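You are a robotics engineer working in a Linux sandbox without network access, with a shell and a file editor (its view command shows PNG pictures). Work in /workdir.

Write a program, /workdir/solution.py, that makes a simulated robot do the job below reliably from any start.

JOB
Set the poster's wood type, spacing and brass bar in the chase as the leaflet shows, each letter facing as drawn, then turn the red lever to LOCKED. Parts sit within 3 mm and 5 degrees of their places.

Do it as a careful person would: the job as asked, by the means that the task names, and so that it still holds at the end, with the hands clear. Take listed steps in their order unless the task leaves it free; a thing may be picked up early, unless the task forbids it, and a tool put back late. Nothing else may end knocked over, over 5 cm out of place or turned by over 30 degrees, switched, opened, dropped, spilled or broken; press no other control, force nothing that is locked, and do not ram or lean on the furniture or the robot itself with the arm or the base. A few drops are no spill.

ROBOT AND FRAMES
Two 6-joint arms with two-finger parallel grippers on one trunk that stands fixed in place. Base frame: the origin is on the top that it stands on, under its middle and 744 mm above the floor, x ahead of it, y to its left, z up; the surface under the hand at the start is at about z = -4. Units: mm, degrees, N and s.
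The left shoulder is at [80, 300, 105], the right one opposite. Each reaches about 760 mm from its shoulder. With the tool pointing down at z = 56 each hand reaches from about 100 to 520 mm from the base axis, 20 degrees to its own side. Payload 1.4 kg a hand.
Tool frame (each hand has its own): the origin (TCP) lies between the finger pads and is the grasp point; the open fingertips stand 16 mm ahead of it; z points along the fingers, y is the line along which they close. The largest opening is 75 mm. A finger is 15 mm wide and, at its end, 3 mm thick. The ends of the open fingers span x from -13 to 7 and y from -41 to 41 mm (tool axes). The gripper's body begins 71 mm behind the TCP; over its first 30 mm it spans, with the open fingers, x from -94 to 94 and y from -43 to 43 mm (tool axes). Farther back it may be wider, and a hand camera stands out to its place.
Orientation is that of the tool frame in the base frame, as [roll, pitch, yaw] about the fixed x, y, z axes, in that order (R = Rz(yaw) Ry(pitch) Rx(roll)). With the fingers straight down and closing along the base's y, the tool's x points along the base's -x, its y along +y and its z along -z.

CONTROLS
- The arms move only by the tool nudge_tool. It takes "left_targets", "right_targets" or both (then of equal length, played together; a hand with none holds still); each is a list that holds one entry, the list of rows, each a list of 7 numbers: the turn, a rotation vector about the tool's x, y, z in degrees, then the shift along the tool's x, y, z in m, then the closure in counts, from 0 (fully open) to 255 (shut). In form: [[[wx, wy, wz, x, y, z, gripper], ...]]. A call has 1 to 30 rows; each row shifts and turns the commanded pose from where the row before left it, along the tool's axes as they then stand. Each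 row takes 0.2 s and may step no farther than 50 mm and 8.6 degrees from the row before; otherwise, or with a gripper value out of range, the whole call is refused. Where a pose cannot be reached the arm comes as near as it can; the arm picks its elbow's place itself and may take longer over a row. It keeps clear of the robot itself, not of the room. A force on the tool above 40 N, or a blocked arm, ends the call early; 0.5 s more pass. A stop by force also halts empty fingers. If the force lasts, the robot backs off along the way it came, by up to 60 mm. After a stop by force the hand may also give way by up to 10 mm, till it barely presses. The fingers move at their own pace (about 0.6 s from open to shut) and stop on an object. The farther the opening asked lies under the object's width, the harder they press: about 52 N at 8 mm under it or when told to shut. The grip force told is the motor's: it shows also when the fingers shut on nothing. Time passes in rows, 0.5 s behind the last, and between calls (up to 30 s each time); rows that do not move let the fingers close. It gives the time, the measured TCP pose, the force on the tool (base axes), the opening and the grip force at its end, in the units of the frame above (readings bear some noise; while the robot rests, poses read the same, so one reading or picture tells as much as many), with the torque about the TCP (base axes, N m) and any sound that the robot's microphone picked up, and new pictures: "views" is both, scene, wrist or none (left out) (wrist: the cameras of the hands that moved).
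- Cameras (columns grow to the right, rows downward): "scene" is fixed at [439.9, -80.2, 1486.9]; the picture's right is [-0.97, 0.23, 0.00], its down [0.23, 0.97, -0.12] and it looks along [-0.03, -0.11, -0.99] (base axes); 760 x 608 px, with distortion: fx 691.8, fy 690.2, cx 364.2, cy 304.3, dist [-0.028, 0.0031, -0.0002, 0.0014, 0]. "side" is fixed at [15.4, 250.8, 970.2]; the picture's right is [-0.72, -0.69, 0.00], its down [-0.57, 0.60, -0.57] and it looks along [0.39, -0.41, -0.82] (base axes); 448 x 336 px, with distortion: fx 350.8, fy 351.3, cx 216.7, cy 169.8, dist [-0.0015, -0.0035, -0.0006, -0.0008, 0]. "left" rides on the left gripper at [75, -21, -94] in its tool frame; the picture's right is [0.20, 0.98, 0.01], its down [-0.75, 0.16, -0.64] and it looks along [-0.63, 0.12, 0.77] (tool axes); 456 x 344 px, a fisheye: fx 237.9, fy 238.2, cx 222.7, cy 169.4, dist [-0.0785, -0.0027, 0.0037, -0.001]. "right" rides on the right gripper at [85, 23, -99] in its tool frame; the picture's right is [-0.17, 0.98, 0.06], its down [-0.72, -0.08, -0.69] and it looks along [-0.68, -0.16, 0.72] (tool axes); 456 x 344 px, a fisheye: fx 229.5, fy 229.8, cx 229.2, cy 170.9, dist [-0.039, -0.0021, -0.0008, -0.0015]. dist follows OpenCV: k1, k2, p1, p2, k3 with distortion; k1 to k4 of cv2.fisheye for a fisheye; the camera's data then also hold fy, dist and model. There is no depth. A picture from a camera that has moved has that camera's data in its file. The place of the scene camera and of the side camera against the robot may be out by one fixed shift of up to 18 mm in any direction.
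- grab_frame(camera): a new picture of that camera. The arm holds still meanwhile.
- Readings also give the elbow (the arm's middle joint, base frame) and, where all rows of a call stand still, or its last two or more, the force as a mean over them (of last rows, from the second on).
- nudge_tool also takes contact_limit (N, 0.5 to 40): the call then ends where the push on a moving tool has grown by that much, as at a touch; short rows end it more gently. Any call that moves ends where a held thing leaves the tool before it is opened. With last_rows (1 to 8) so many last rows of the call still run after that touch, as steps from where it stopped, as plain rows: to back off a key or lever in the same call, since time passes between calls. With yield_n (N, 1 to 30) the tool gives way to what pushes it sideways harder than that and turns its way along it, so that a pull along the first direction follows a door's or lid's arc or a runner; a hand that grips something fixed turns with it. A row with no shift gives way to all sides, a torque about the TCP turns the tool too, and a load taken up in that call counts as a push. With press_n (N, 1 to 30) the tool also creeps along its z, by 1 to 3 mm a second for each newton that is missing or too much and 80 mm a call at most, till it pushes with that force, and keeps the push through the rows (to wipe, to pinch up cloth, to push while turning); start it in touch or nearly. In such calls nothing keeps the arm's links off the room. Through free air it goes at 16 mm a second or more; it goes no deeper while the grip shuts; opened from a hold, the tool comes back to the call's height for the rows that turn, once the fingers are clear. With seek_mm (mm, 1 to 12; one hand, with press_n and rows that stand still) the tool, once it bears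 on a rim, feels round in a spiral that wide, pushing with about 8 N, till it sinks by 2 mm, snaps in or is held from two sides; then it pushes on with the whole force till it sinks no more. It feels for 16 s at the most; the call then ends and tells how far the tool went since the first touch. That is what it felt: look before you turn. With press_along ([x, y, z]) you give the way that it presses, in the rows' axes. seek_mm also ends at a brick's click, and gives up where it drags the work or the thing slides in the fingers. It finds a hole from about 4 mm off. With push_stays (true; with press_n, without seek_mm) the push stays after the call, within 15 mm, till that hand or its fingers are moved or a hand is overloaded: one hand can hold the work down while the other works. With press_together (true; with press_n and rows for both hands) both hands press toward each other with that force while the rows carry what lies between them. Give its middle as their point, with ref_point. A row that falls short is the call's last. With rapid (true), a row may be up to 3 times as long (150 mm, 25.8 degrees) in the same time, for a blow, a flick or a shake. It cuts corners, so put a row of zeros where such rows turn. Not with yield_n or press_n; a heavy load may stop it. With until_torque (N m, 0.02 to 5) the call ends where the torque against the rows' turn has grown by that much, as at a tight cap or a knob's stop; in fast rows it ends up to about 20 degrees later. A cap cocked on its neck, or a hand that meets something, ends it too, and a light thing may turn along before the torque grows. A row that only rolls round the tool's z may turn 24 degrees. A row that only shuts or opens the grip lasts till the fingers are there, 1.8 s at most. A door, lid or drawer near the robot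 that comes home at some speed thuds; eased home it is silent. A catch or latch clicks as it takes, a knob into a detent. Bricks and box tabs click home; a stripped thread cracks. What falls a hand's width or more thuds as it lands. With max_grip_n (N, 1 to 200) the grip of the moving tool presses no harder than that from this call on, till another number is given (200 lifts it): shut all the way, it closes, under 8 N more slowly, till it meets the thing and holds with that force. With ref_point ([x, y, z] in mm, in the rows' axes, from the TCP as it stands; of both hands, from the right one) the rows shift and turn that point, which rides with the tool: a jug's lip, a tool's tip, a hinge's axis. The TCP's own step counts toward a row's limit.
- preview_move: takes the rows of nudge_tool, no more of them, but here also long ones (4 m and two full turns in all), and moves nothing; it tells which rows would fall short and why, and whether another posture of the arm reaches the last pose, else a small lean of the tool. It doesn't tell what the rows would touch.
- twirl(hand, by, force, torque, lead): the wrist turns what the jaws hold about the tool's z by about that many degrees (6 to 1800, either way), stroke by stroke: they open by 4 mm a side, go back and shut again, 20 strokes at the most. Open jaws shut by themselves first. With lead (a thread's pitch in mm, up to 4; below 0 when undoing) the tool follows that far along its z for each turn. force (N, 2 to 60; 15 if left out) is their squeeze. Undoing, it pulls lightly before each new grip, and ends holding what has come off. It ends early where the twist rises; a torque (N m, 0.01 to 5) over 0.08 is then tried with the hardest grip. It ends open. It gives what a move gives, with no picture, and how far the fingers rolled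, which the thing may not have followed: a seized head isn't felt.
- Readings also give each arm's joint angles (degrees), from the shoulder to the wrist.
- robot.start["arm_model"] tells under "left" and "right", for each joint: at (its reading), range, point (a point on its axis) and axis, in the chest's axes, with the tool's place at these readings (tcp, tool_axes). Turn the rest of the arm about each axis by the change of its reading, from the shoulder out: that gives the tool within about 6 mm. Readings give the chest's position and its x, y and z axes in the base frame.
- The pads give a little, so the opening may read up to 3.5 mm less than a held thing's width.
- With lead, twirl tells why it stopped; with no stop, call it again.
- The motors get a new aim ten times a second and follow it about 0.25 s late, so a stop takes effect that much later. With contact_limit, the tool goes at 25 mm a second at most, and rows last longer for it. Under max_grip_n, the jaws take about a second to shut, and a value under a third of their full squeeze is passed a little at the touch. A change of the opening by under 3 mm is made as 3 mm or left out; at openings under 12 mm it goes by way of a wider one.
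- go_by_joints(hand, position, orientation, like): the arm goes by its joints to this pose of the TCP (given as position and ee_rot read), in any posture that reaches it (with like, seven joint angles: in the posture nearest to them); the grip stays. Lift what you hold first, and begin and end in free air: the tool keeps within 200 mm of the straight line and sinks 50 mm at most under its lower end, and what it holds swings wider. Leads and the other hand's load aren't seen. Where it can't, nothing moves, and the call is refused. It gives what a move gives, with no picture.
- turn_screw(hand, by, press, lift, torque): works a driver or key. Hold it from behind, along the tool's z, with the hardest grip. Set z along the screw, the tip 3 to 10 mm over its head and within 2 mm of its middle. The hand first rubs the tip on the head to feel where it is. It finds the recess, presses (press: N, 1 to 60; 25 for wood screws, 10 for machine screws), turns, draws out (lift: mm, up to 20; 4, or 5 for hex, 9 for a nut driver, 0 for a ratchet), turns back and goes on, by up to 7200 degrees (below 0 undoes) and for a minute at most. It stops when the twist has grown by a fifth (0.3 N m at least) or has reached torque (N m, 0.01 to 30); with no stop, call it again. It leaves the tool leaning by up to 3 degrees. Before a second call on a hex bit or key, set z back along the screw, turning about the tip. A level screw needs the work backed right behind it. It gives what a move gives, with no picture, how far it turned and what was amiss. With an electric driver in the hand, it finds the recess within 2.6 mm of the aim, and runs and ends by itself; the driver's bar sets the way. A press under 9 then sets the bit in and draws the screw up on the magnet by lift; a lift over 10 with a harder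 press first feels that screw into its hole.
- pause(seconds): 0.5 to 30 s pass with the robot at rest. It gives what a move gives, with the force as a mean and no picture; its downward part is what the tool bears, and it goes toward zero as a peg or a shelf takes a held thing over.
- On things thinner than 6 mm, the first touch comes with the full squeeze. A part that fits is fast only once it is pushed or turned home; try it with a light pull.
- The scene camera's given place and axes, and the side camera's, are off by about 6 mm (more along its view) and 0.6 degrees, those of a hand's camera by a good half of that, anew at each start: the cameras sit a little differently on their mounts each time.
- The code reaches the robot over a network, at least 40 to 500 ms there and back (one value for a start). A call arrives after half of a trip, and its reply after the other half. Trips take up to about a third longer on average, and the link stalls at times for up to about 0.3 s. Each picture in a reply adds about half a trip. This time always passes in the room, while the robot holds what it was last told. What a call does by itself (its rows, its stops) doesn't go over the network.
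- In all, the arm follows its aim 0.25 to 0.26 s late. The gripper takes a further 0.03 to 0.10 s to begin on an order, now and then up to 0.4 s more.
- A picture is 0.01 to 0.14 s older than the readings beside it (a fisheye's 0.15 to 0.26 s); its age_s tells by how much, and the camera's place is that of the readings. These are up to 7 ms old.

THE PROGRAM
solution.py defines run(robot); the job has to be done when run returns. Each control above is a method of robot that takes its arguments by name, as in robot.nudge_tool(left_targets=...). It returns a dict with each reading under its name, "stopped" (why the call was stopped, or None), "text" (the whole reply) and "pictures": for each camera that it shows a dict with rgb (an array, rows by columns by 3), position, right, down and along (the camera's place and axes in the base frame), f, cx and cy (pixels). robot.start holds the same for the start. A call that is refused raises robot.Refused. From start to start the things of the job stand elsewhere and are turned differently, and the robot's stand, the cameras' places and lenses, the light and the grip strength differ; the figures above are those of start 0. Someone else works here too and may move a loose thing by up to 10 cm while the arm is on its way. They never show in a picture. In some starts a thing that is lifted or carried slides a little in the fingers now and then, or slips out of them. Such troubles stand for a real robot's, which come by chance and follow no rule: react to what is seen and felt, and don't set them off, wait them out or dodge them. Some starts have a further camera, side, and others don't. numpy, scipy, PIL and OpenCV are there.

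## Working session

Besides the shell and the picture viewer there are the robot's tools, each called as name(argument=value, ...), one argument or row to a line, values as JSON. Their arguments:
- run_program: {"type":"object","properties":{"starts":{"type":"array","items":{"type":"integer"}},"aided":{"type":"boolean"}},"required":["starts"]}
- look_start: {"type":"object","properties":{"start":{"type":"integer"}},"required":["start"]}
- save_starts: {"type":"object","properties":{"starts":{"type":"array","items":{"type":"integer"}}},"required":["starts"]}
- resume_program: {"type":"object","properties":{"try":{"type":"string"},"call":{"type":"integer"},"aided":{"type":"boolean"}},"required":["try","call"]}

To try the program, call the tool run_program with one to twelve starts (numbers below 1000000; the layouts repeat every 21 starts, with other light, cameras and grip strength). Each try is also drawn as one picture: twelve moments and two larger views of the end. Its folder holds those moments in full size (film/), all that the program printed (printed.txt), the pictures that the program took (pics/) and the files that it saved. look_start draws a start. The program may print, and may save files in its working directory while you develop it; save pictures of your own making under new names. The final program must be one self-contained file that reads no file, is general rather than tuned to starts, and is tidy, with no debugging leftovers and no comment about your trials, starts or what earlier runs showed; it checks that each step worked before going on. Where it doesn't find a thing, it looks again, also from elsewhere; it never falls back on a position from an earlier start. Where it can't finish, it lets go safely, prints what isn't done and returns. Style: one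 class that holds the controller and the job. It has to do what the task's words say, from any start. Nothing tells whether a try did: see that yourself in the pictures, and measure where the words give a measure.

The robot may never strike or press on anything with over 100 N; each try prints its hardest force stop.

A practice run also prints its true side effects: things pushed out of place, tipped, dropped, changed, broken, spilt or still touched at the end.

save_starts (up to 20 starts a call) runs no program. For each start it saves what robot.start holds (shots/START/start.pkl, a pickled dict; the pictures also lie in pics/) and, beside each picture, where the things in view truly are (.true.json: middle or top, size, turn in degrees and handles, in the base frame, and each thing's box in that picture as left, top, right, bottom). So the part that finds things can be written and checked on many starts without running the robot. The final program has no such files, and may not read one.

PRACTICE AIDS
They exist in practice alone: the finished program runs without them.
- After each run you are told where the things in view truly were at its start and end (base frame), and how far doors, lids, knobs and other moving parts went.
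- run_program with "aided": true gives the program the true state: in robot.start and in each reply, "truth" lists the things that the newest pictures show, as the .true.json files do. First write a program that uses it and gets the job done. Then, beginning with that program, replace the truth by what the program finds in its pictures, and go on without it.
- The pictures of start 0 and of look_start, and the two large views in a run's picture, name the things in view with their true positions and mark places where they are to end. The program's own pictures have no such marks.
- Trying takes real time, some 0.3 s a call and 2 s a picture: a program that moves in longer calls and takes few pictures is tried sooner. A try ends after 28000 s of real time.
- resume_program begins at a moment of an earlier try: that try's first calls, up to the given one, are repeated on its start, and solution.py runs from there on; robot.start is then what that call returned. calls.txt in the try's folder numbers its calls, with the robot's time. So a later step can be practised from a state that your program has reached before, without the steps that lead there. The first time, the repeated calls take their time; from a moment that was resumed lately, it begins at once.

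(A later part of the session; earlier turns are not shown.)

```bash
cd /workdir && ls && wc -l src/*.py dev.py && cat src/p0_head.py
```

```text
__pycache__
a10.py
a11.py
a2.py
a3.py
a5.py
a9.py
b1.py
b10.py
b2.py
b3.py
b4.py
b5.py
b6.py
b7.py
b8.py
b9.py
build.sh
c1.py
c2.py
c3.py
c4.py
c5.py
c6.py
c7.py
c8.py
c9.py
cal4.pkl
chk.py
det.pkl
dev.py
e1.py
e2.py
e3.py
ed.py
edge.py
exp_base.py
geo.py
lev.pkl
lib.py
mont.py
near.pkl
old
parts.py
pics
pv.pkl
runs
scenes.pkl
shots
sm.py
solution.py
src
start0
util.py
v
vw.py
x1.py
x2.py
   95 src/p0_head.py
  197 src/p1_geometry.py
  127 src/p2_edges.py
   28 src/p3_cards.py
  230 src/p4_parts.py
  477 src/p5_class.py
  441 src/p6_job.py
    3 src/p9_tail.py
   66 dev.py
 1664 total
"""Sets the poster's type, spacing and brass bar in the chase and locks it."""
import contextlib
import functools
import itertools
import re
from types import SimpleNamespace as Record

import cv2
import numpy as np
from numpy.linalg import norm
from scipy.ndimage import gaussian_filter1d, maximum_filter1d
from scipy.optimize import least_squares
from scipy.spatial.transform import Rotation

DEG = np.pi / 180
JOINTS = [0, 1, 3, 4, 5, 6]
WRIST = (-44, 0, -170)
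INNER, WALL, WALL_TOP, WALL_FOOT = np.array([109.05, 72.2]), 16.9, 12.85, -1.3
NORMALS = np.array([[1, 0, 0], [0, 1, 0], [-1, 0, 0], [0, -1, 0.0]])
CORNERS = np.array([[1, -1], [1, 1], [-1, 1], [-1, -1.0]])
EDGE_BIAS = 0.17


# The two cards lean back on stands: width, height and dark patches (middle, height, width, tallness).
CARD_LEAN = 30 * DEG
CARDS = [(430, 310, [(a, b, 44, 58) for a in (-155, -52, 52, 155) for b in (133, 222)]
          + [(-104, 50, 54, 72), (104, 50, 54, 72), (0, 291, 396, 12)]),
         (254, 317, [(0, 143, 208, 279)])]


# Parts: x along the width, y to the top of the letter, z up.
WIDTH = {'P': 25.5, 'R': 28.3, 'I': 14.1, 'N': 31.1, 'T': 27, 'F': 22.7, 'A': 32.6, 'M': 39.7, 'Y': 29.7, '9': 24.1}
SIZE = {**{letter: (width, 40, 22) for letter, width in WIDTH.items()},
        'narrow': (16.6, 40, 14.1), 'wide': (44.9, 40, 14.1), 'reglet': (142.8, 12, 14.1), 'bar': (142.8, 12, 14.1)}
HALF = {kind: np.array(size) / 2 for kind, size in SIZE.items()}
STRIPS = ('reglet', 'bar')
SPACERS = ('narrow', 'wide')
EITHER_WAY = ('I', 'N') + SPACERS + STRIPS
RELIEF = 2.5
CAP = 19
GLYPH = {
    'I': [[(-6.1, -CAP), (-6.1, CAP), (6.1, CAP), (6.1, -CAP)]],
    'T': [[(-12.4, CAP), (12.4, CAP), (12.4, 11.6), (5.6, 11.6), (5.6, -CAP), (-5.6, -CAP), (-5.6, 11.6),
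           (-12.4, 11.6)]],
    'F': [[(10.4, -CAP), (-0.6, -CAP), (-0.6, -2.3), (-9.3, -2.3), (-9.3, 5.3), (-0.6, 5.3), (-0.6, 11.6),
           (-10.4, 11.6), (-10.4, CAP), (10.4, CAP)]],
    'R': [[(13.4, CAP), (13.4, -CAP), (2.3, -CAP), (2.3, -2.8), (-2.3, -3.2), (-2.3, -CAP), (-13.2, -CAP), (-13, -4),
           (-9, 0.5), (-13, 5), (-13, 13), (-10, 17.5), (-4, CAP)],
          [(-2.3, 4.5), (2.3, 4.5), (2.3, 11.7), (-2.3, 11.7)]],
    'P': [[(12, CAP), (12, -CAP), (1, -CAP), (1, -3.5), (-6, -3), (-11.5, 2), (-12, 12), (-9, 17.5), (-3, CAP)],
          [(-2.5, 4), (1, 4), (1, 11.7), (-2.5, 11.7)]],
    'N': [[(-14.7, -CAP), (-14.7, CAP), (-4.7, CAP), (-4.7, 1), (4.5, CAP), (14.7, CAP), (14.7, -CAP), (4.7, -CAP),
           (4.7, -1), (-4.5, -CAP)]],
    'A': [[(-15.4, -CAP), (-9.3, CAP), (9.3, CAP), (15.4, -CAP), (4.2, -CAP), (3.2, -13), (-3.2, -13), (-4.2, -CAP)],
          [(-2.5, -5.7), (2.5, -5.7), (0, 12)]],
    'M': [[(-19, -CAP), (-19, CAP), (-4, CAP), (0, -1), (4, CAP), (19, CAP), (19, -CAP), (10, -CAP), (10, 6),
           (4, -CAP), (-4, -CAP), (-10, 6), (-10, -CAP)]],
    'Y': [[(-14, CAP), (-3, CAP), (0, 8), (3, CAP), (14, CAP), (5.3, -6), (5.3, -CAP), (-5.3, -CAP), (-5.3, -6)]],
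    '9': [[(-11, 11), (-8, 17), (0, CAP), (8, 17), (11, 11), (11, 0), (8, -4.5), (-1.5, -4), (-1.5, -11), (1.5, -11),
           (2, -7.5), (11, -7.5), (10.5, -14), (6, -18.3), (-3, -CAP), (-8.5, -17), (-11, -11)],
          [(-1.7, 2.5), (1.7, 2.5), (1.7, 11.5), (-1.7, 11.5)]],
}

FAMILIES = (tuple(GLYPH), STRIPS, SPACERS)

# Colours are relative to the bare table; TONES turns them into lightness, warmth and tint.
INK = (0.4, 0.38, 0.36)
COLOUR = {**dict.fromkeys(GLYPH, (1.02, 0.85, 0.6)), **dict.fromkeys(SPACERS, (0.9, 0.93, 0.99)),
          'reglet': (0.76, 0.48, 0.37), 'bar': (1.0, 0.79, 0.37)}
GLEAMS, GLARE = {**dict.fromkeys(SPACERS, (0.65, 0.85, 1, 1.15)), 'bar': (0.65, 0.9, 1.2, 1.9)}, 1.15
TONES = np.array([[1 / 3, 1 / 3, 1 / 3], [1.5, 0, -1.5], [1, -2, 1]], np.float32).T

# The forme from the far wall to the lever; each line from the robot's right to its left.
FORME = [('P', 'R', 'I', 'N', 'T', 'narrow'), ('reglet',), ('F', 'A', 'I', 'R', 'wide'), ('reglet',),
         ('M', 'A', 'Y', 'narrow', '9'), ('bar',)]
SHORT = 11
BED = 5.2
PIVOT, CAM_TOP, LEVER_TOP, LEVER_WIDTH = np.array([-65.2, 0]), 8.2, 18.3, 6.8
OPEN, LOCKED = 120 * DEG, 240 * DEG

# The hand, in the tool's frame (mm). A finger: z, x of its back edge, its thickness.
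FINGER = np.array([(15.5, -3, 2.5), (0, -16, 4.6), (-13, -28, 6.8), (-43, -56, 19.5), (-71, -70, 24)])
FINGER_FRONT = 7.3
PAD = np.array([0.5, 0, 10])
WIDEST = 75
SLACK = np.array([0.2, 0.42, 0.35, 0.2, 0.25, 0.2]) * DEG
STIFFNESS = np.array([80, 80, 80, 40, 10, 10]) * 1000
TILTS = (0, 10, -10, 20, -20, 28, -28, 36, -33)
PLAY = 0.17 * DEG
FOLDED = np.array([0, 12, 92, 76, 90, 0]) * DEG
STRETCHED = 26 * DEG
HOVER = 42
MAST_LEAN = 15 * DEG
```

```bash
cd /workdir && cat src/p5_class.py
```

```text
class Typesetter:
    """Drives both arms and does the job. Poses are in the chase's frame: origin in the middle of its bed, x to
    its far wall, z up. A step that goes wrong raises RuntimeError and is tried again from what is then seen."""

    def __init__(self, robot):
        self.robot = robot
        self.reading = robot.start
        self.scale = 1.0
        self.scene = None
        self.table = np.zeros((0, 2), np.float32)
        self.cards = []
        self.loose = []
        self.lines = []
        self.slots = []
        self.lever = OPEN
        self.locked = False
        self.random = np.random.default_rng(0)
        self.arms = [self.new_arm(hand) for hand in ('left', 'right')]

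    # ---------------------------------------------------------------- arms

    def new_arm(self, hand):
        picture = self.reading['pictures'][hand]
        camera = axes_frame([picture[k] for k in ('right', 'down', 'along')], picture['position'])
        arm = Record(hand=hand, chain=make_chain(self.reading, hand), opening=WIDEST, load=None, parked=False,
                     errors=np.zeros(15), base=np.eye(4), fix=np.eye(4), sense=0.0, q=None, sightings=[], mounts=[])
        self.read(arm)
        self.forget_aim(arm)
        arm.given_mount = arm.mount = inv(arm.aim) @ camera
        return arm

    def read(self, arm):
        R = Rotation.from_euler('xyz', self.reading[arm.hand + '_ee_rot'], degrees=True).as_matrix()
        joints = np.radians(self.reading[arm.hand + '_joint angles'])[JOINTS]
        q = inverse(arm.chain, frame(R, self.reading[arm.hand + '_position']), joints)
        q = joints if q is None else q
        if arm.q is not None:
            arm.sense = np.clip(arm.sense + (q[0] - arm.q[0]) / PLAY, -1, 1)
        arm.q, arm.width = q, self.reading[arm.hand + '_gripper_width']

    @staticmethod
    def forget_aim(arm):
        arm.aim, arm.goal = forward(arm.chain, arm.q), arm.q
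        arm.lead = arm.bias = arm.strain = np.zeros(6)

    @staticmethod
    def corrections(arm, errors, sense):
        """Where the arm truly stands, and what to add to its joint readings."""
        foot = shift(*arm.chain.point[0])
        return arm.base @ foot @ twist(errors[:6]) @ inv(foot), np.r_[sense * (errors[6] - PLAY), errors[7:12]]

    def posture(self, arm, q):
        """The true pose of the tool and the joints' places at these readings."""
        stand, offsets = self.corrections(arm, arm.errors, arm.sense)
        tool, joints, _ = links(arm.chain, q + offsets)
        return arm.fix @ stand @ tool, apply(arm.fix @ stand, joints)

    def tool(self, arm):
        return self.posture(arm, arm.q)[0]

    def solve(self, arm, tool, seed=None, margin=4 * DEG):
        """The readings at which the tool truly has that pose, or None."""
        stand, offsets = self.corrections(arm, arm.errors, arm.sense)
        q = inverse(arm.chain, inv(arm.fix @ stand) @ tool, seed)
        if q is None:
            return None
        q, (low, high) = q - offsets, arm.chain.range.T
        return q if (q > low + margin).all() and (q < high - margin).all() else None

    @staticmethod
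    def rows(arm, poses, opening):
        closure = int(np.clip(round(255 * (1 - opening / WIDEST)), 0, 255))
        steps = [between(a, b) for a, b in zip([arm.aim] + poses, poses)]
        return {arm.hand + '_targets': [[(step[3:] / DEG).tolist() + (step[:3] / 1000).tolist() + [closure]
                                         for step in steps]]}

    def follow(self, arm, path, touching=False, views='none'):
        """Sends the arm through joint positions, one row each, aiming ahead by what the joints' friction takes."""
        poses = []
        for q in path:
            arm.lead, arm.goal = np.clip(arm.lead + 10 * (q - arm.goal), -SLACK, SLACK), q
            last, pose = (poses or [arm.aim])[-1], forward(arm.chain, q + arm.lead + arm.bias)
            step = between(last, pose)
            n = int(max(norm(step[:3]) / 45, norm(step[3:]) / (8.3 * DEG))) + 1
            poses += [last @ twist(step * k / n) for k in range(1, n)] + [pose]
        while poses:
            batch, poses = poses[:30], poses[30:]
            self.reading = self.robot.nudge_tool(**self.rows(arm, batch, arm.opening), views='none' if poses else views)
            arm.aim = batch[-1]
            self.read(arm)
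            if self.reading['stopped'] or 'out of reach' in self.reading['text']:
                self.forget_aim(arm)
                raise RuntimeError(self.reading['stopped'] or f'the {arm.hand} arm fell short')
        if not touching:
            miss = between(forward(arm.chain, arm.goal), forward(arm.chain, arm.q))
            if norm(miss[:3]) > 30 or norm(miss[3:]) > 7 * DEG:
                raise RuntimeError(f'the {arm.hand} arm is held up')
            arm.bias, arm.goal = arm.bias + arm.goal - arm.q, arm.q

    def grip(self, arm, opening):
        arm.opening = opening
        self.follow(arm, [arm.goal] * 3, touching=True)

    def relax(self, arm):
        """Takes the push off whatever the hand bears on."""
        arm.goal, arm.lead, arm.strain = arm.q, np.zeros(6), np.zeros(6)
        self.follow(arm, [arm.q], touching=True)

    def line(self, arm, *tools, pace=8, force=None, torque=(0, 0, 0)):
        """Moves the tool straight from pose to pose, by pace mm a row. With a force, the soft joints are strained
        so that the tool pushes that hard on what it meets at the last pose."""
        path = [arm.goal - arm.strain]
        for tool in tools:
            start = self.posture(arm, path[-1])[0]
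            way = between(start, tool)
            n = int(max(norm(way[:3]), 120 * norm(way[3:])) / pace) + 1
            for k in range(1, n + 1):
                path.append(self.solve(arm, start @ twist(way * k / n), path[-1], margin=0.5 * DEG))
                if path[-1] is None:
                    raise RuntimeError(f'a pose is out of the {arm.hand} arm\'s reach')
        strain = np.zeros(6)
        if force is not None:
            tool, points, axes = links(arm.chain, path[-1])
            R = tool[:3, :3] @ tools[-1][:3, :3].T
            strain = (np.cross(axes, apply(tool, PAD) - points) @ R @ force + axes @ R @ torque) / STIFFNESS
        strains, arm.strain = np.linspace(arm.strain, strain, len(path)), strain
        self.follow(arm, (path + strains)[1:], touching=force is not None)

    def settle(self, arm, *tools, within=1.5):
        """Moves the tool through poses in free air and corrects until it is at the last."""
        bias = arm.bias
        for k in range(4):
            self.line(arm, *tools[-1 if k else 0:])
            miss = between(tools[-1], self.tool(arm))
            if norm(miss[:3]) < within and norm(miss[3:]) < 0.6 * DEG * within:
                return
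            if k and norm(miss[:3]) > 4 + within:
                arm.bias = bias
                raise RuntimeError(f'something is in the {arm.hand} hand\'s way')

    # ----------------------------------------------------------- clearance

    def box(self, part):
        return part.pose, HALF[part.kind] * self.scale

    def parts(self, but=None):
        return [part for part in self.loose + [slot.part for slot in self.slots] if part and part is not but]

    def walls(self):
        boxes = []
        for side, normal in enumerate(NORMALS):
            away, length = np.roll(INNER, side)
            middle = (normal * (away + WALL / 2) + (0, 0, WALL_TOP / 2 - 1)) * self.scale
            half = np.array([WALL / 2, length + WALL, WALL_TOP / 2 + 1]) * self.scale
            boxes.append((shift(*middle) @ turn(z=side * 90 * DEG), half))
        return boxes

    def lever_pose(self, angle):
        return shift(*PIVOT * self.scale) @ turn(z=angle)

    def lever_boxes(self):
        boxes = [(shift(21.2, 0, LEVER_TOP / 2), (14.3, LEVER_WIDTH / 2, LEVER_TOP / 2))]
        boxes += [(shift(-1.8, 3.2, CAM_TOP / 2) @ turn(z=k * 30 * DEG), (12.8, 3.4, CAM_TOP / 2)) for k in range(6)]
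        return [(self.lever_pose(self.lever) @ rescaled(pose, self.scale), np.multiply(half, self.scale))
                for pose, half in boxes]

    def stands(self):
        """The robot's own fixed pieces: the low ones and the tall ones."""
        feet = [apply(self.corrections(arm, arm.errors, 0)[0], arm.chain.point[0])[:2] for arm in self.arms]
        heading = turn(z=wrap(np.arctan2(*(feet[0] - feet[1])[::-1]) - np.pi / 2, np.pi))
        *feet, middle = [shift(*foot, -BED * self.scale) @ heading for foot in feet + [np.mean(feet, 0)]]
        middle = middle @ shift(-self.arms[0].chain.point[0, 0])
        low = [(foot @ shift(z=3), np.array([37, 101, 3])) for foot in feet]
        tall = [(middle @ turn(y=-MAST_LEAN) @ shift(z=450), np.array([24, 24, 450]))]
        for spoke in (turn(z=k * 45 * DEG) for k in range(4)):
            low.append((middle @ spoke @ shift(z=10), np.array([53, 22, 10])))
            tall += [(pose @ spoke @ shift(z=55), np.array([36, 15, 55])) for pose in feet + [middle]]
        return low, tall

    def low_things(self, but=None):
        return self.walls() + self.lever_boxes() + self.stands()[0] + [self.box(part) for part in self.parts(but)]

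    def tall_things(self):
        return self.stands()[1] + [(pose @ shift(70), half + (70, 0, 0)) for pose, half in self.cards]

    def room(self, arm, q, things):
        """How far the arm with its load stays from tall things and from itself, and how low it comes."""
        tool, joints = self.posture(arm, q)
        camera, wrist = arm.mount[:3, 3], np.array(WRIST) + (0, 0, 30)
        hand = [(finger_points(WIDEST)[:, 1::2].reshape(-1, 3), 0), (np.linspace(camera, wrist, 6), 8), ([camera], 18),
                (list(itertools.product((-78, -44, -10), (-42, 0, 42), (-86,))), 17), ([wrist + (0, 0, 20)], 35)]
        if arm.load:
            hand.append((dense(box_corners((arm.load.seat, HALF[arm.load.kind] * self.scale)), 5), 0))
        balls = [(apply(tool, points), radius) for points, radius in hand]
        in_hand = sum(len(points) for points, _ in balls)
        balls += [(np.linspace(joints[2], joints[3], 6), 40), (joints[4:], 40)]
        points = np.vstack([points for points, _ in balls])
        radii = np.concatenate([[radius] * len(points) for points, radius in balls])
        upper_arm, heights = np.linspace(joints[1], joints[2], 12), points[:, 2] - radii
        gaps = [box_distance(points, box) - radii for box in things]
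        gaps += [norm(points[:in_hand, None] - upper_arm, axis=-1).min(1) - radii[:in_hand] - 38, heights[radii > 0] - 12]
        return min(gap.min() for gap in gaps), heights.min()

    def reaches(self, arm, tool, opening, margin=4):
        """Whether the tool can come down to that pose from above. Near its own body the robot has the last word."""
        ahead, aside, _ = apply(inv(arm.base), tool[:3, 3]) - arm.chain.point[0]
        if np.hypot(ahead, aside) > 650:
            return False
        stops, things = [None], self.tall_things()
        for pose in (shift(z=HOVER) @ tool, tool):
            stops.append(self.solve(arm, pose, stops[-1]))
            if stops[-1] is None or self.room(arm, stops[-1], things)[0] < margin:
                return False
        if ahead > 160:
            return True
        stops += [self.solve(arm, shift(-4, y, -4) @ tool, stops[-1], margin=0) for y in (-4, 4)]
        return all(q is not None for q in stops[1:]) and bool(self.route(arm, stops[1], opening, 20, stops[2:]))

    def arc(self, arm, stops):
        """A path through joint positions on which the tool rides a little higher than at the stops."""
        path = []
        for a, b in zip(stops, stops[1:]):
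            start, end = (forward(arm.chain, q)[:3, 3] for q in (a, b))
            n = int(max(norm(b - a) / (7 * DEG), norm(end - start) / 30)) + 1
            for t in np.arange(1, n) / n:
                q = a + (b - a) * t
                tool, points, axes = links(arm.chain, q)
                rise = np.cross(axes, tool[:3, 3] - points)[:, 2] * (0, 1, 1, 0, 0, 0)
                height = start[2] + (end[2] - start[2]) * t + min(12, 6 * n * min(t, 1 - t))
                path.append(q + rise * max(height - tool[2, 3], 0) / (rise @ rise))
            path.append(b)
        return path

    def clear_paths(self, arm, goal, margin):
        """Paths to the goal that touch nothing: direct, or by way of folded postures."""
        things = self.tall_things()
        ends = np.min([self.room(arm, q, things) for q in (arm.q, goal)], 0)
        need = np.minimum(ends - (1, 3), (margin, HOVER - 8))
        swing = np.array([1, 0, 0, 0, 0, 1])
        here, there = FOLDED + swing * arm.q, FOLDED + swing * goal
        detours = ([here + (there - here) * t + self.random.uniform(-1, 1, 6) * (0.5, 0.3, 0.3, 0.15, 0.3, 1)
                    for t in np.sort(self.random.uniform(size=1 + k % 2))] for k in range(300))
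        for vias in itertools.chain([[], [there], [here], [here, there]], detours):
            path = self.arc(arm, [arm.q, *(np.clip(via, *(arm.chain.range + (0.1, -0.1)).T) for via in vias), goal])
            if all((self.room(arm, q, things) >= need).all() for q in path[::-1]):
                yield path

    def route(self, arm, goal, opening, margin, beyond=()):
        """A clear path that the robot accepts too, along with what is to come beyond it; or None."""
        for path in itertools.islice(self.clear_paths(arm, goal, margin), 8):
            rows = path[::-(len(path) // 25 + 1)][::-1]
            poses = [forward(arm.chain, q) for q in rows + list(beyond)]
            short = re.search(r'fall short\D*(\d+)', self.robot.preview_move(**self.rows(arm, poses, opening))['text'])
            if not short:
                return path
            if int(short.group(1)) >= len(rows):
                break
        return None

    def go(self, arm, goal, margin=20):
        """Moves to joint positions. Part of the miss is put down to a drift of the robot's commanded pose."""
        path = self.route(arm, goal, max(arm.opening, arm.load.width if arm.load else 0), margin)
        if not path:
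            raise RuntimeError(f'no clear way for the {arm.hand} arm')
        arm.bias = arm.strain = np.zeros(6)
        self.follow(arm, path)
        arm.bias = 0.6 * arm.bias
        arm.aim = forward(arm.chain, arm.q + arm.lead + arm.bias)

    def travel(self, arm, tool, margin=20):
        """Takes the tool over the table to a pose, with the other arm out of the way."""
        for other in self.arms:
            if other is not arm and not other.parked:
                self.park(other)
        arm.fix, arm.parked = np.eye(4), False
        goal = self.solve(arm, tool, margin=DEG)
        if goal is None:
            raise RuntimeError(f'a pose is out of the {arm.hand} arm\'s reach')
        self.go(arm, goal, margin)

    def park(self, arm, swing=120):
        """Swings the folded arm outward, off the table."""
        goal = FOLDED - (swing * DEG, 0, 0, 0, 0, 0)
        arm.fix = np.eye(4)
        if self.scene is None:
            self.follow(arm, self.arc(arm, [arm.q, np.r_[arm.q[0], goal[1:]], goal]))
        else:
            self.go(arm, goal)
        arm.parked = True

    # ------------------------------------------------------------- looking

    def look(self, arm):
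        """A picture from the hand's camera with the hand itself, the robot's stands and the cards masked."""
        self.follow(arm, [arm.goal] * 2, views='wrist')
        camera = self.tool(arm) @ turn(*arm.errors[12:]) @ arm.mount
        view = make_view(self.reading['pictures'][arm.hand], camera, self.scale, 3)
        hand = np.zeros(view.gray.shape, np.uint8)
        for finger in finger_points(arm.width):
            uv = project(view.lens, apply(inv(arm.mount), finger))
            cv2.fillConvexPoly(hand, cv2.convexHull(uv[:64].round().astype(np.int32)), 1)
            cv2.fillConvexPoly(hand, cv2.convexHull(uv[56:].round().astype(np.int32)), 1)
        body = (self.tool(arm) @ shift(-40, 0, -110), np.array([58, 70, 48]))
        view.hidden |= grow(hand, 2 if arm.mounts else 12)
        low, tall = self.stands()
        view = screened(view, [body] + self.cards + tall)
        spots = on_plane(view, np.indices(hand.shape).T[..., ::-1].transpose(1, 0, 2), 0)
        level(view, ~view.hidden & (norm(spots - camera[:3, 3], axis=-1) < 450))
        return view

    def sight_chase(self, arm, view):
        """Corrects the arm's pose by the chase's frame in the picture; tells whether that worked."""
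        held = [(self.tool(arm) @ arm.load.seat, HALF[arm.load.kind] * self.scale + 3)] if arm.load else []
        clear = screened(view, [self.box(part) for part in self.parts()] + held)
        if len(arm.sightings) < 3:
            fit = fit_edges(clear, find_chase(clear, 90, 15), chase_edges, [20] * 3 + [0.08] * 3, (20, 12, 8, 4, 3, 2))
        else:
            fit = fit_edges(clear, rescaled(view.pose, 1 / self.scale), chase_edges, [3] * 3 + [0.01] * 3, (10, 5, 3, 2))
        if fit.hits < 60 or fit.share < 0.6:
            return False
        spread = np.linalg.inv(fit.info + 1e-6 * np.eye(6)) + np.diag(np.square([0.4] * 3 + [0.12 * DEG] * 3))
        arm.sightings.append((arm.q, arm.sense, fit.pose, np.linalg.cholesky(np.linalg.inv(spread)).T))
        camera = rescaled(fit.pose, self.scale)
        arm.fix, view.pose = camera @ inv(view.pose) @ arm.fix, camera
        return True

    def calibrate(self, arm, scale_doubt):
        """Fits the arm's stand, joint errors and camera, and the work's scale, to its sightings of the chase."""
        sigma = np.r_[20, 20, 15, np.array([0.7, 0.7, 3, 0.1, 1.5, 1.5, 2.5, 2.5, 2.5, 0.3, 0.3, 0.3]) * DEG, scale_doubt]

        def misses(x):
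            errors, scale = x[:-1] * sigma[:-1], self.scale + x[-1] * sigma[-1]
            rows = [x]
            for q, sense, seen, weight in arm.sightings:
                stand, offsets = self.corrections(arm, errors, sense)
                camera = stand @ forward(arm.chain, q + offsets) @ turn(*errors[12:]) @ arm.mount
                miss = weight @ between(seen, rescaled(camera, 1 / scale))
                rows.append(miss / (1 + miss @ miss / 16) ** 0.25)
            return np.concatenate(rows)

        x = least_squares(misses, np.r_[arm.errors, 0] / sigma, method='lm', ftol=1e-5).x * sigma
        arm.errors, arm.fix = x[:-1], np.eye(4)
        self.scale += x[-1]

    def viewpoints(self, arm, count):
        """Safe poses, as unlike as can be, from which the hand's camera sees much of the chase."""
        things, lens, found = self.tall_things(), self.robot.start['pictures'][arm.hand], []
        outline = chase_edges(np.array([0, 0, 200]))[0] * self.scale
        for _ in range(20000):
            q = self.random.uniform((-60, -15, 20, 40, 65, -100), (90, 75, 120, 84, 115, 100)) * DEG
            tool = self.posture(arm, q)[0]
            camera = tool @ arm.mount
            if tool[2, 2] > -0.8 or not 140 < camera[2, 3] < 250 or norm(camera[:2, 3]) > 260:
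                continue
            uv = project(lens, apply(inv(camera), outline)) - (lens['cx'], lens['cy'])
            sight = np.mean((norm(uv, axis=1) < 200) & (uv[:, 1] > -150) & (uv[:, 1] < 25))
            if sight > 0.5 and (np.array(self.room(arm, q, things)) > (45, 70)).all():
                found.append((sight - norm(camera[:3, 3]) / 600, q))
        if not found:
            raise RuntimeError(f'the {arm.hand} hand cannot see the chase')
        pool = np.array([q for _, q in sorted(found, key=lambda f: -f[0])[:max(30, len(found) // 2)]])
        chosen = [pool[0]]
        while len(chosen) < count:
            apart = norm((pool[:, None] - chosen) * (2, 1, 1, 1, 1, 0.5), axis=-1).min(1)
            chosen.append(pool[apart.argmax()])
        return [self.posture(arm, q)[0] for q in chosen]

    def learn_arm(self, arm, scale_doubt):
        """Finds where the hand's camera sits against the fingers, and the arm against the chase."""
        for tool in self.viewpoints(arm, 12):
            if len(arm.sightings) == 7:
                break
            try:
                self.travel(arm, tool, margin=40)
            except RuntimeError:
                continue
            view = self.look(arm)
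            whole = Record(**{**vars(view), 'hidden': np.zeros_like(view.hidden)})
            fit = fit_edges(whole, arm.given_mount, finger_edges, [3] * 3 + [0.006] * 3, (14, 10, 7, 5, 3, 2, 2))
            if fit.share > 0.6:
                arm.mounts.append(between(arm.given_mount, fit.pose))
                arm.mount = arm.given_mount @ twist(np.median(arm.mounts, 0))
            if self.sight_chase(arm, view):
                self.calibrate(arm, scale_doubt if len(arm.sightings) > 3 else 1e-5)
        if len(arm.sightings) < 3:
            raise RuntimeError(f'the {arm.hand} hand\'s camera does not find the chase')

    def overhead(self, pose):
        view = make_view(self.robot.grab_frame(camera='scene')['pictures']['scene'], pose, self.scale, 0.5)
        level(view, box_outline(view, (np.eye(4), np.array([200, 400, 1])))[0])
        return view

    def find_workplace(self):
        """Finds the chase and the cards from above, with the arms swung out of the picture."""
        picture = self.robot.start['pictures']['scene']
        camera = axes_frame([picture[k] for k in ('right', 'down', 'along')], picture['position'])
        for swing in (120, 90, 140):
            for arm in self.arms:
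                self.park(arm, swing)
            view = self.overhead(shift(-330) @ camera)
            fit = fit_edges(view, find_chase(view, 500, 45), chase_edges, (20, 20, 40, 0.005, 0.005, 0.05), (6, 4, 3, 2, 2))
            if fit.share > 0.65:
                break
        else:
            raise RuntimeError('the chase is not in sight')
        self.scene, self.scale = fit.pose, camera[2, 3] / fit.pose[2, 3]
        view.pose = rescaled(self.scene, self.scale)
        self.cards = find_cards(view)
        for arm in self.arms:
            arm.base = view.pose @ inv(camera)
        self.arms.sort(key=lambda arm: norm(self.posture(arm, arm.q)[1][0]))
        for arm, scale_doubt in zip(self.arms, (0.02, 0.002)):
            self.learn_arm(arm, scale_doubt)

    def take_in(self, view, near=None):
        """Brings the list of loose parts up to date with a picture, all of it or round one part."""
        spots = on_plane(view, np.indices(view.gray.shape).T[..., ::-1].transpose(1, 0, 2), 8)
        region = (self.on_table(spots) > 15) & (norm(spots - view.pose[:3, 3], axis=-1) < 2 * view.pose[2, 3])
        if near:
            region &= box_distance(spots, self.box(near)) < 25
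        inside = (np.abs(spots[..., :2]) < INNER * self.scale).all(-1)
        known = self.walls() + self.lever_boxes() + [self.box(slot.part) for slot in self.slots if slot.part]
        view, kept = screened(view, [(pose, half + 2) for pose, half in known + self.stands()[0]]), []
        for part in self.loose:
            shape = box_outline(view, self.box(part))[0]
            if part is near or not (shape & region).any() or self.shown(view, part) < 0.8:
                kept.append(part)
            elif part.sure or view.close:
                fit = self.refit(view, part)
                if plausible(fit) and norm(fit.pose[:2, 3] - part.pose[:2, 3]) < 7:
                    part.pose = self.grounded(fit.pose, part) if near else part.pose
                    kept.append(part)
        for area, floor in ((region & ~inside, -BED * self.scale), (region & inside, 0)):
            for fit in find_parts(screened(view, [(p.pose, self.box(p)[1] + 2) for p in kept]), area, floor):
                if clearance(fit.pose[:3, 3], known + [self.box(part) for part in kept]) > 3:
                    part = Record(kind=fit.kind, pose=fit.pose, rivals=fit.rivals, sure=False, failed=[])
                    part.pose[2, 3] = floor + HALF[part.kind][2] * self.scale
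                    kept.append(part)
        self.loose = kept

    def shown(self, view, part):
        """The share of a part's top that the picture shows."""
        uv = pixels(view, dense(box_corners((part.pose, self.box(part)[1] * (0.8, 0.8, 1)))[4:], 6))
        return 1 - sample(view.hidden.astype(np.float32), uv[None], 1).mean()

    def refit(self, view, part):
        own = screened(view, self.walls() + [self.box(other) for other in self.parts(part)], self.box(part))
        return fit_part(own, part.kind, part.pose, (6, 6, view.doubt, 0.01, 0.01, 0.1), (3, 2, 1.5, 1, 0.7, 0.7, 0.7))

    @staticmethod
    def grounded(pose, part):
        """A fitted pose, level and at the height that the part is known to have."""
        return shift(*pose[:2, 3], part.pose[2, 3]) @ turn(z=yaw_of(pose))

    def on_table(self, points):
        """How far points lie within the table's outline."""
        side = np.roll(self.table, -1, 0) - self.table
        inward = np.c_[-side[:, 1], side[:, 0]] / norm(side, axis=1)[:, None]
        return (points[..., :2] @ inward.T - (self.table * inward).sum(1)).min(-1)

    def survey(self, swing=120):
        """Looks over the whole table from above."""
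        robot = []
        for arm in sorted(self.arms, key=lambda arm: arm.parked):
            self.park(arm, swing)
            tool, joints = self.posture(arm, arm.q)
            robot += [(shift(*point), np.full(3, 36)) for point in dense(np.vstack([joints[1:], tool[:3, 3]]), 5)[:-4]]
        view = self.overhead(rescaled(self.scene, self.scale))
        if not len(self.table):
            self.cards = find_cards(view)
        view = screened(view, self.cards + robot + self.stands()[1])
        bare = (norm(blur(view.image - 1, 1) @ TONES, axis=-1) < 0.2) & ~view.hidden
        _, labels, sizes, _ = cv2.connectedComponentsWithStats((~grow(~bare, 3)).astype(np.uint8))
        top = on_plane(view, np.argwhere(labels == 1 + sizes[1:, -1].argmax())[:, ::-1], 0)[:, :2]
        self.table = cv2.convexHull(np.vstack([self.table, top]).astype(np.float32))[:, 0]
        self.take_in(view)
```

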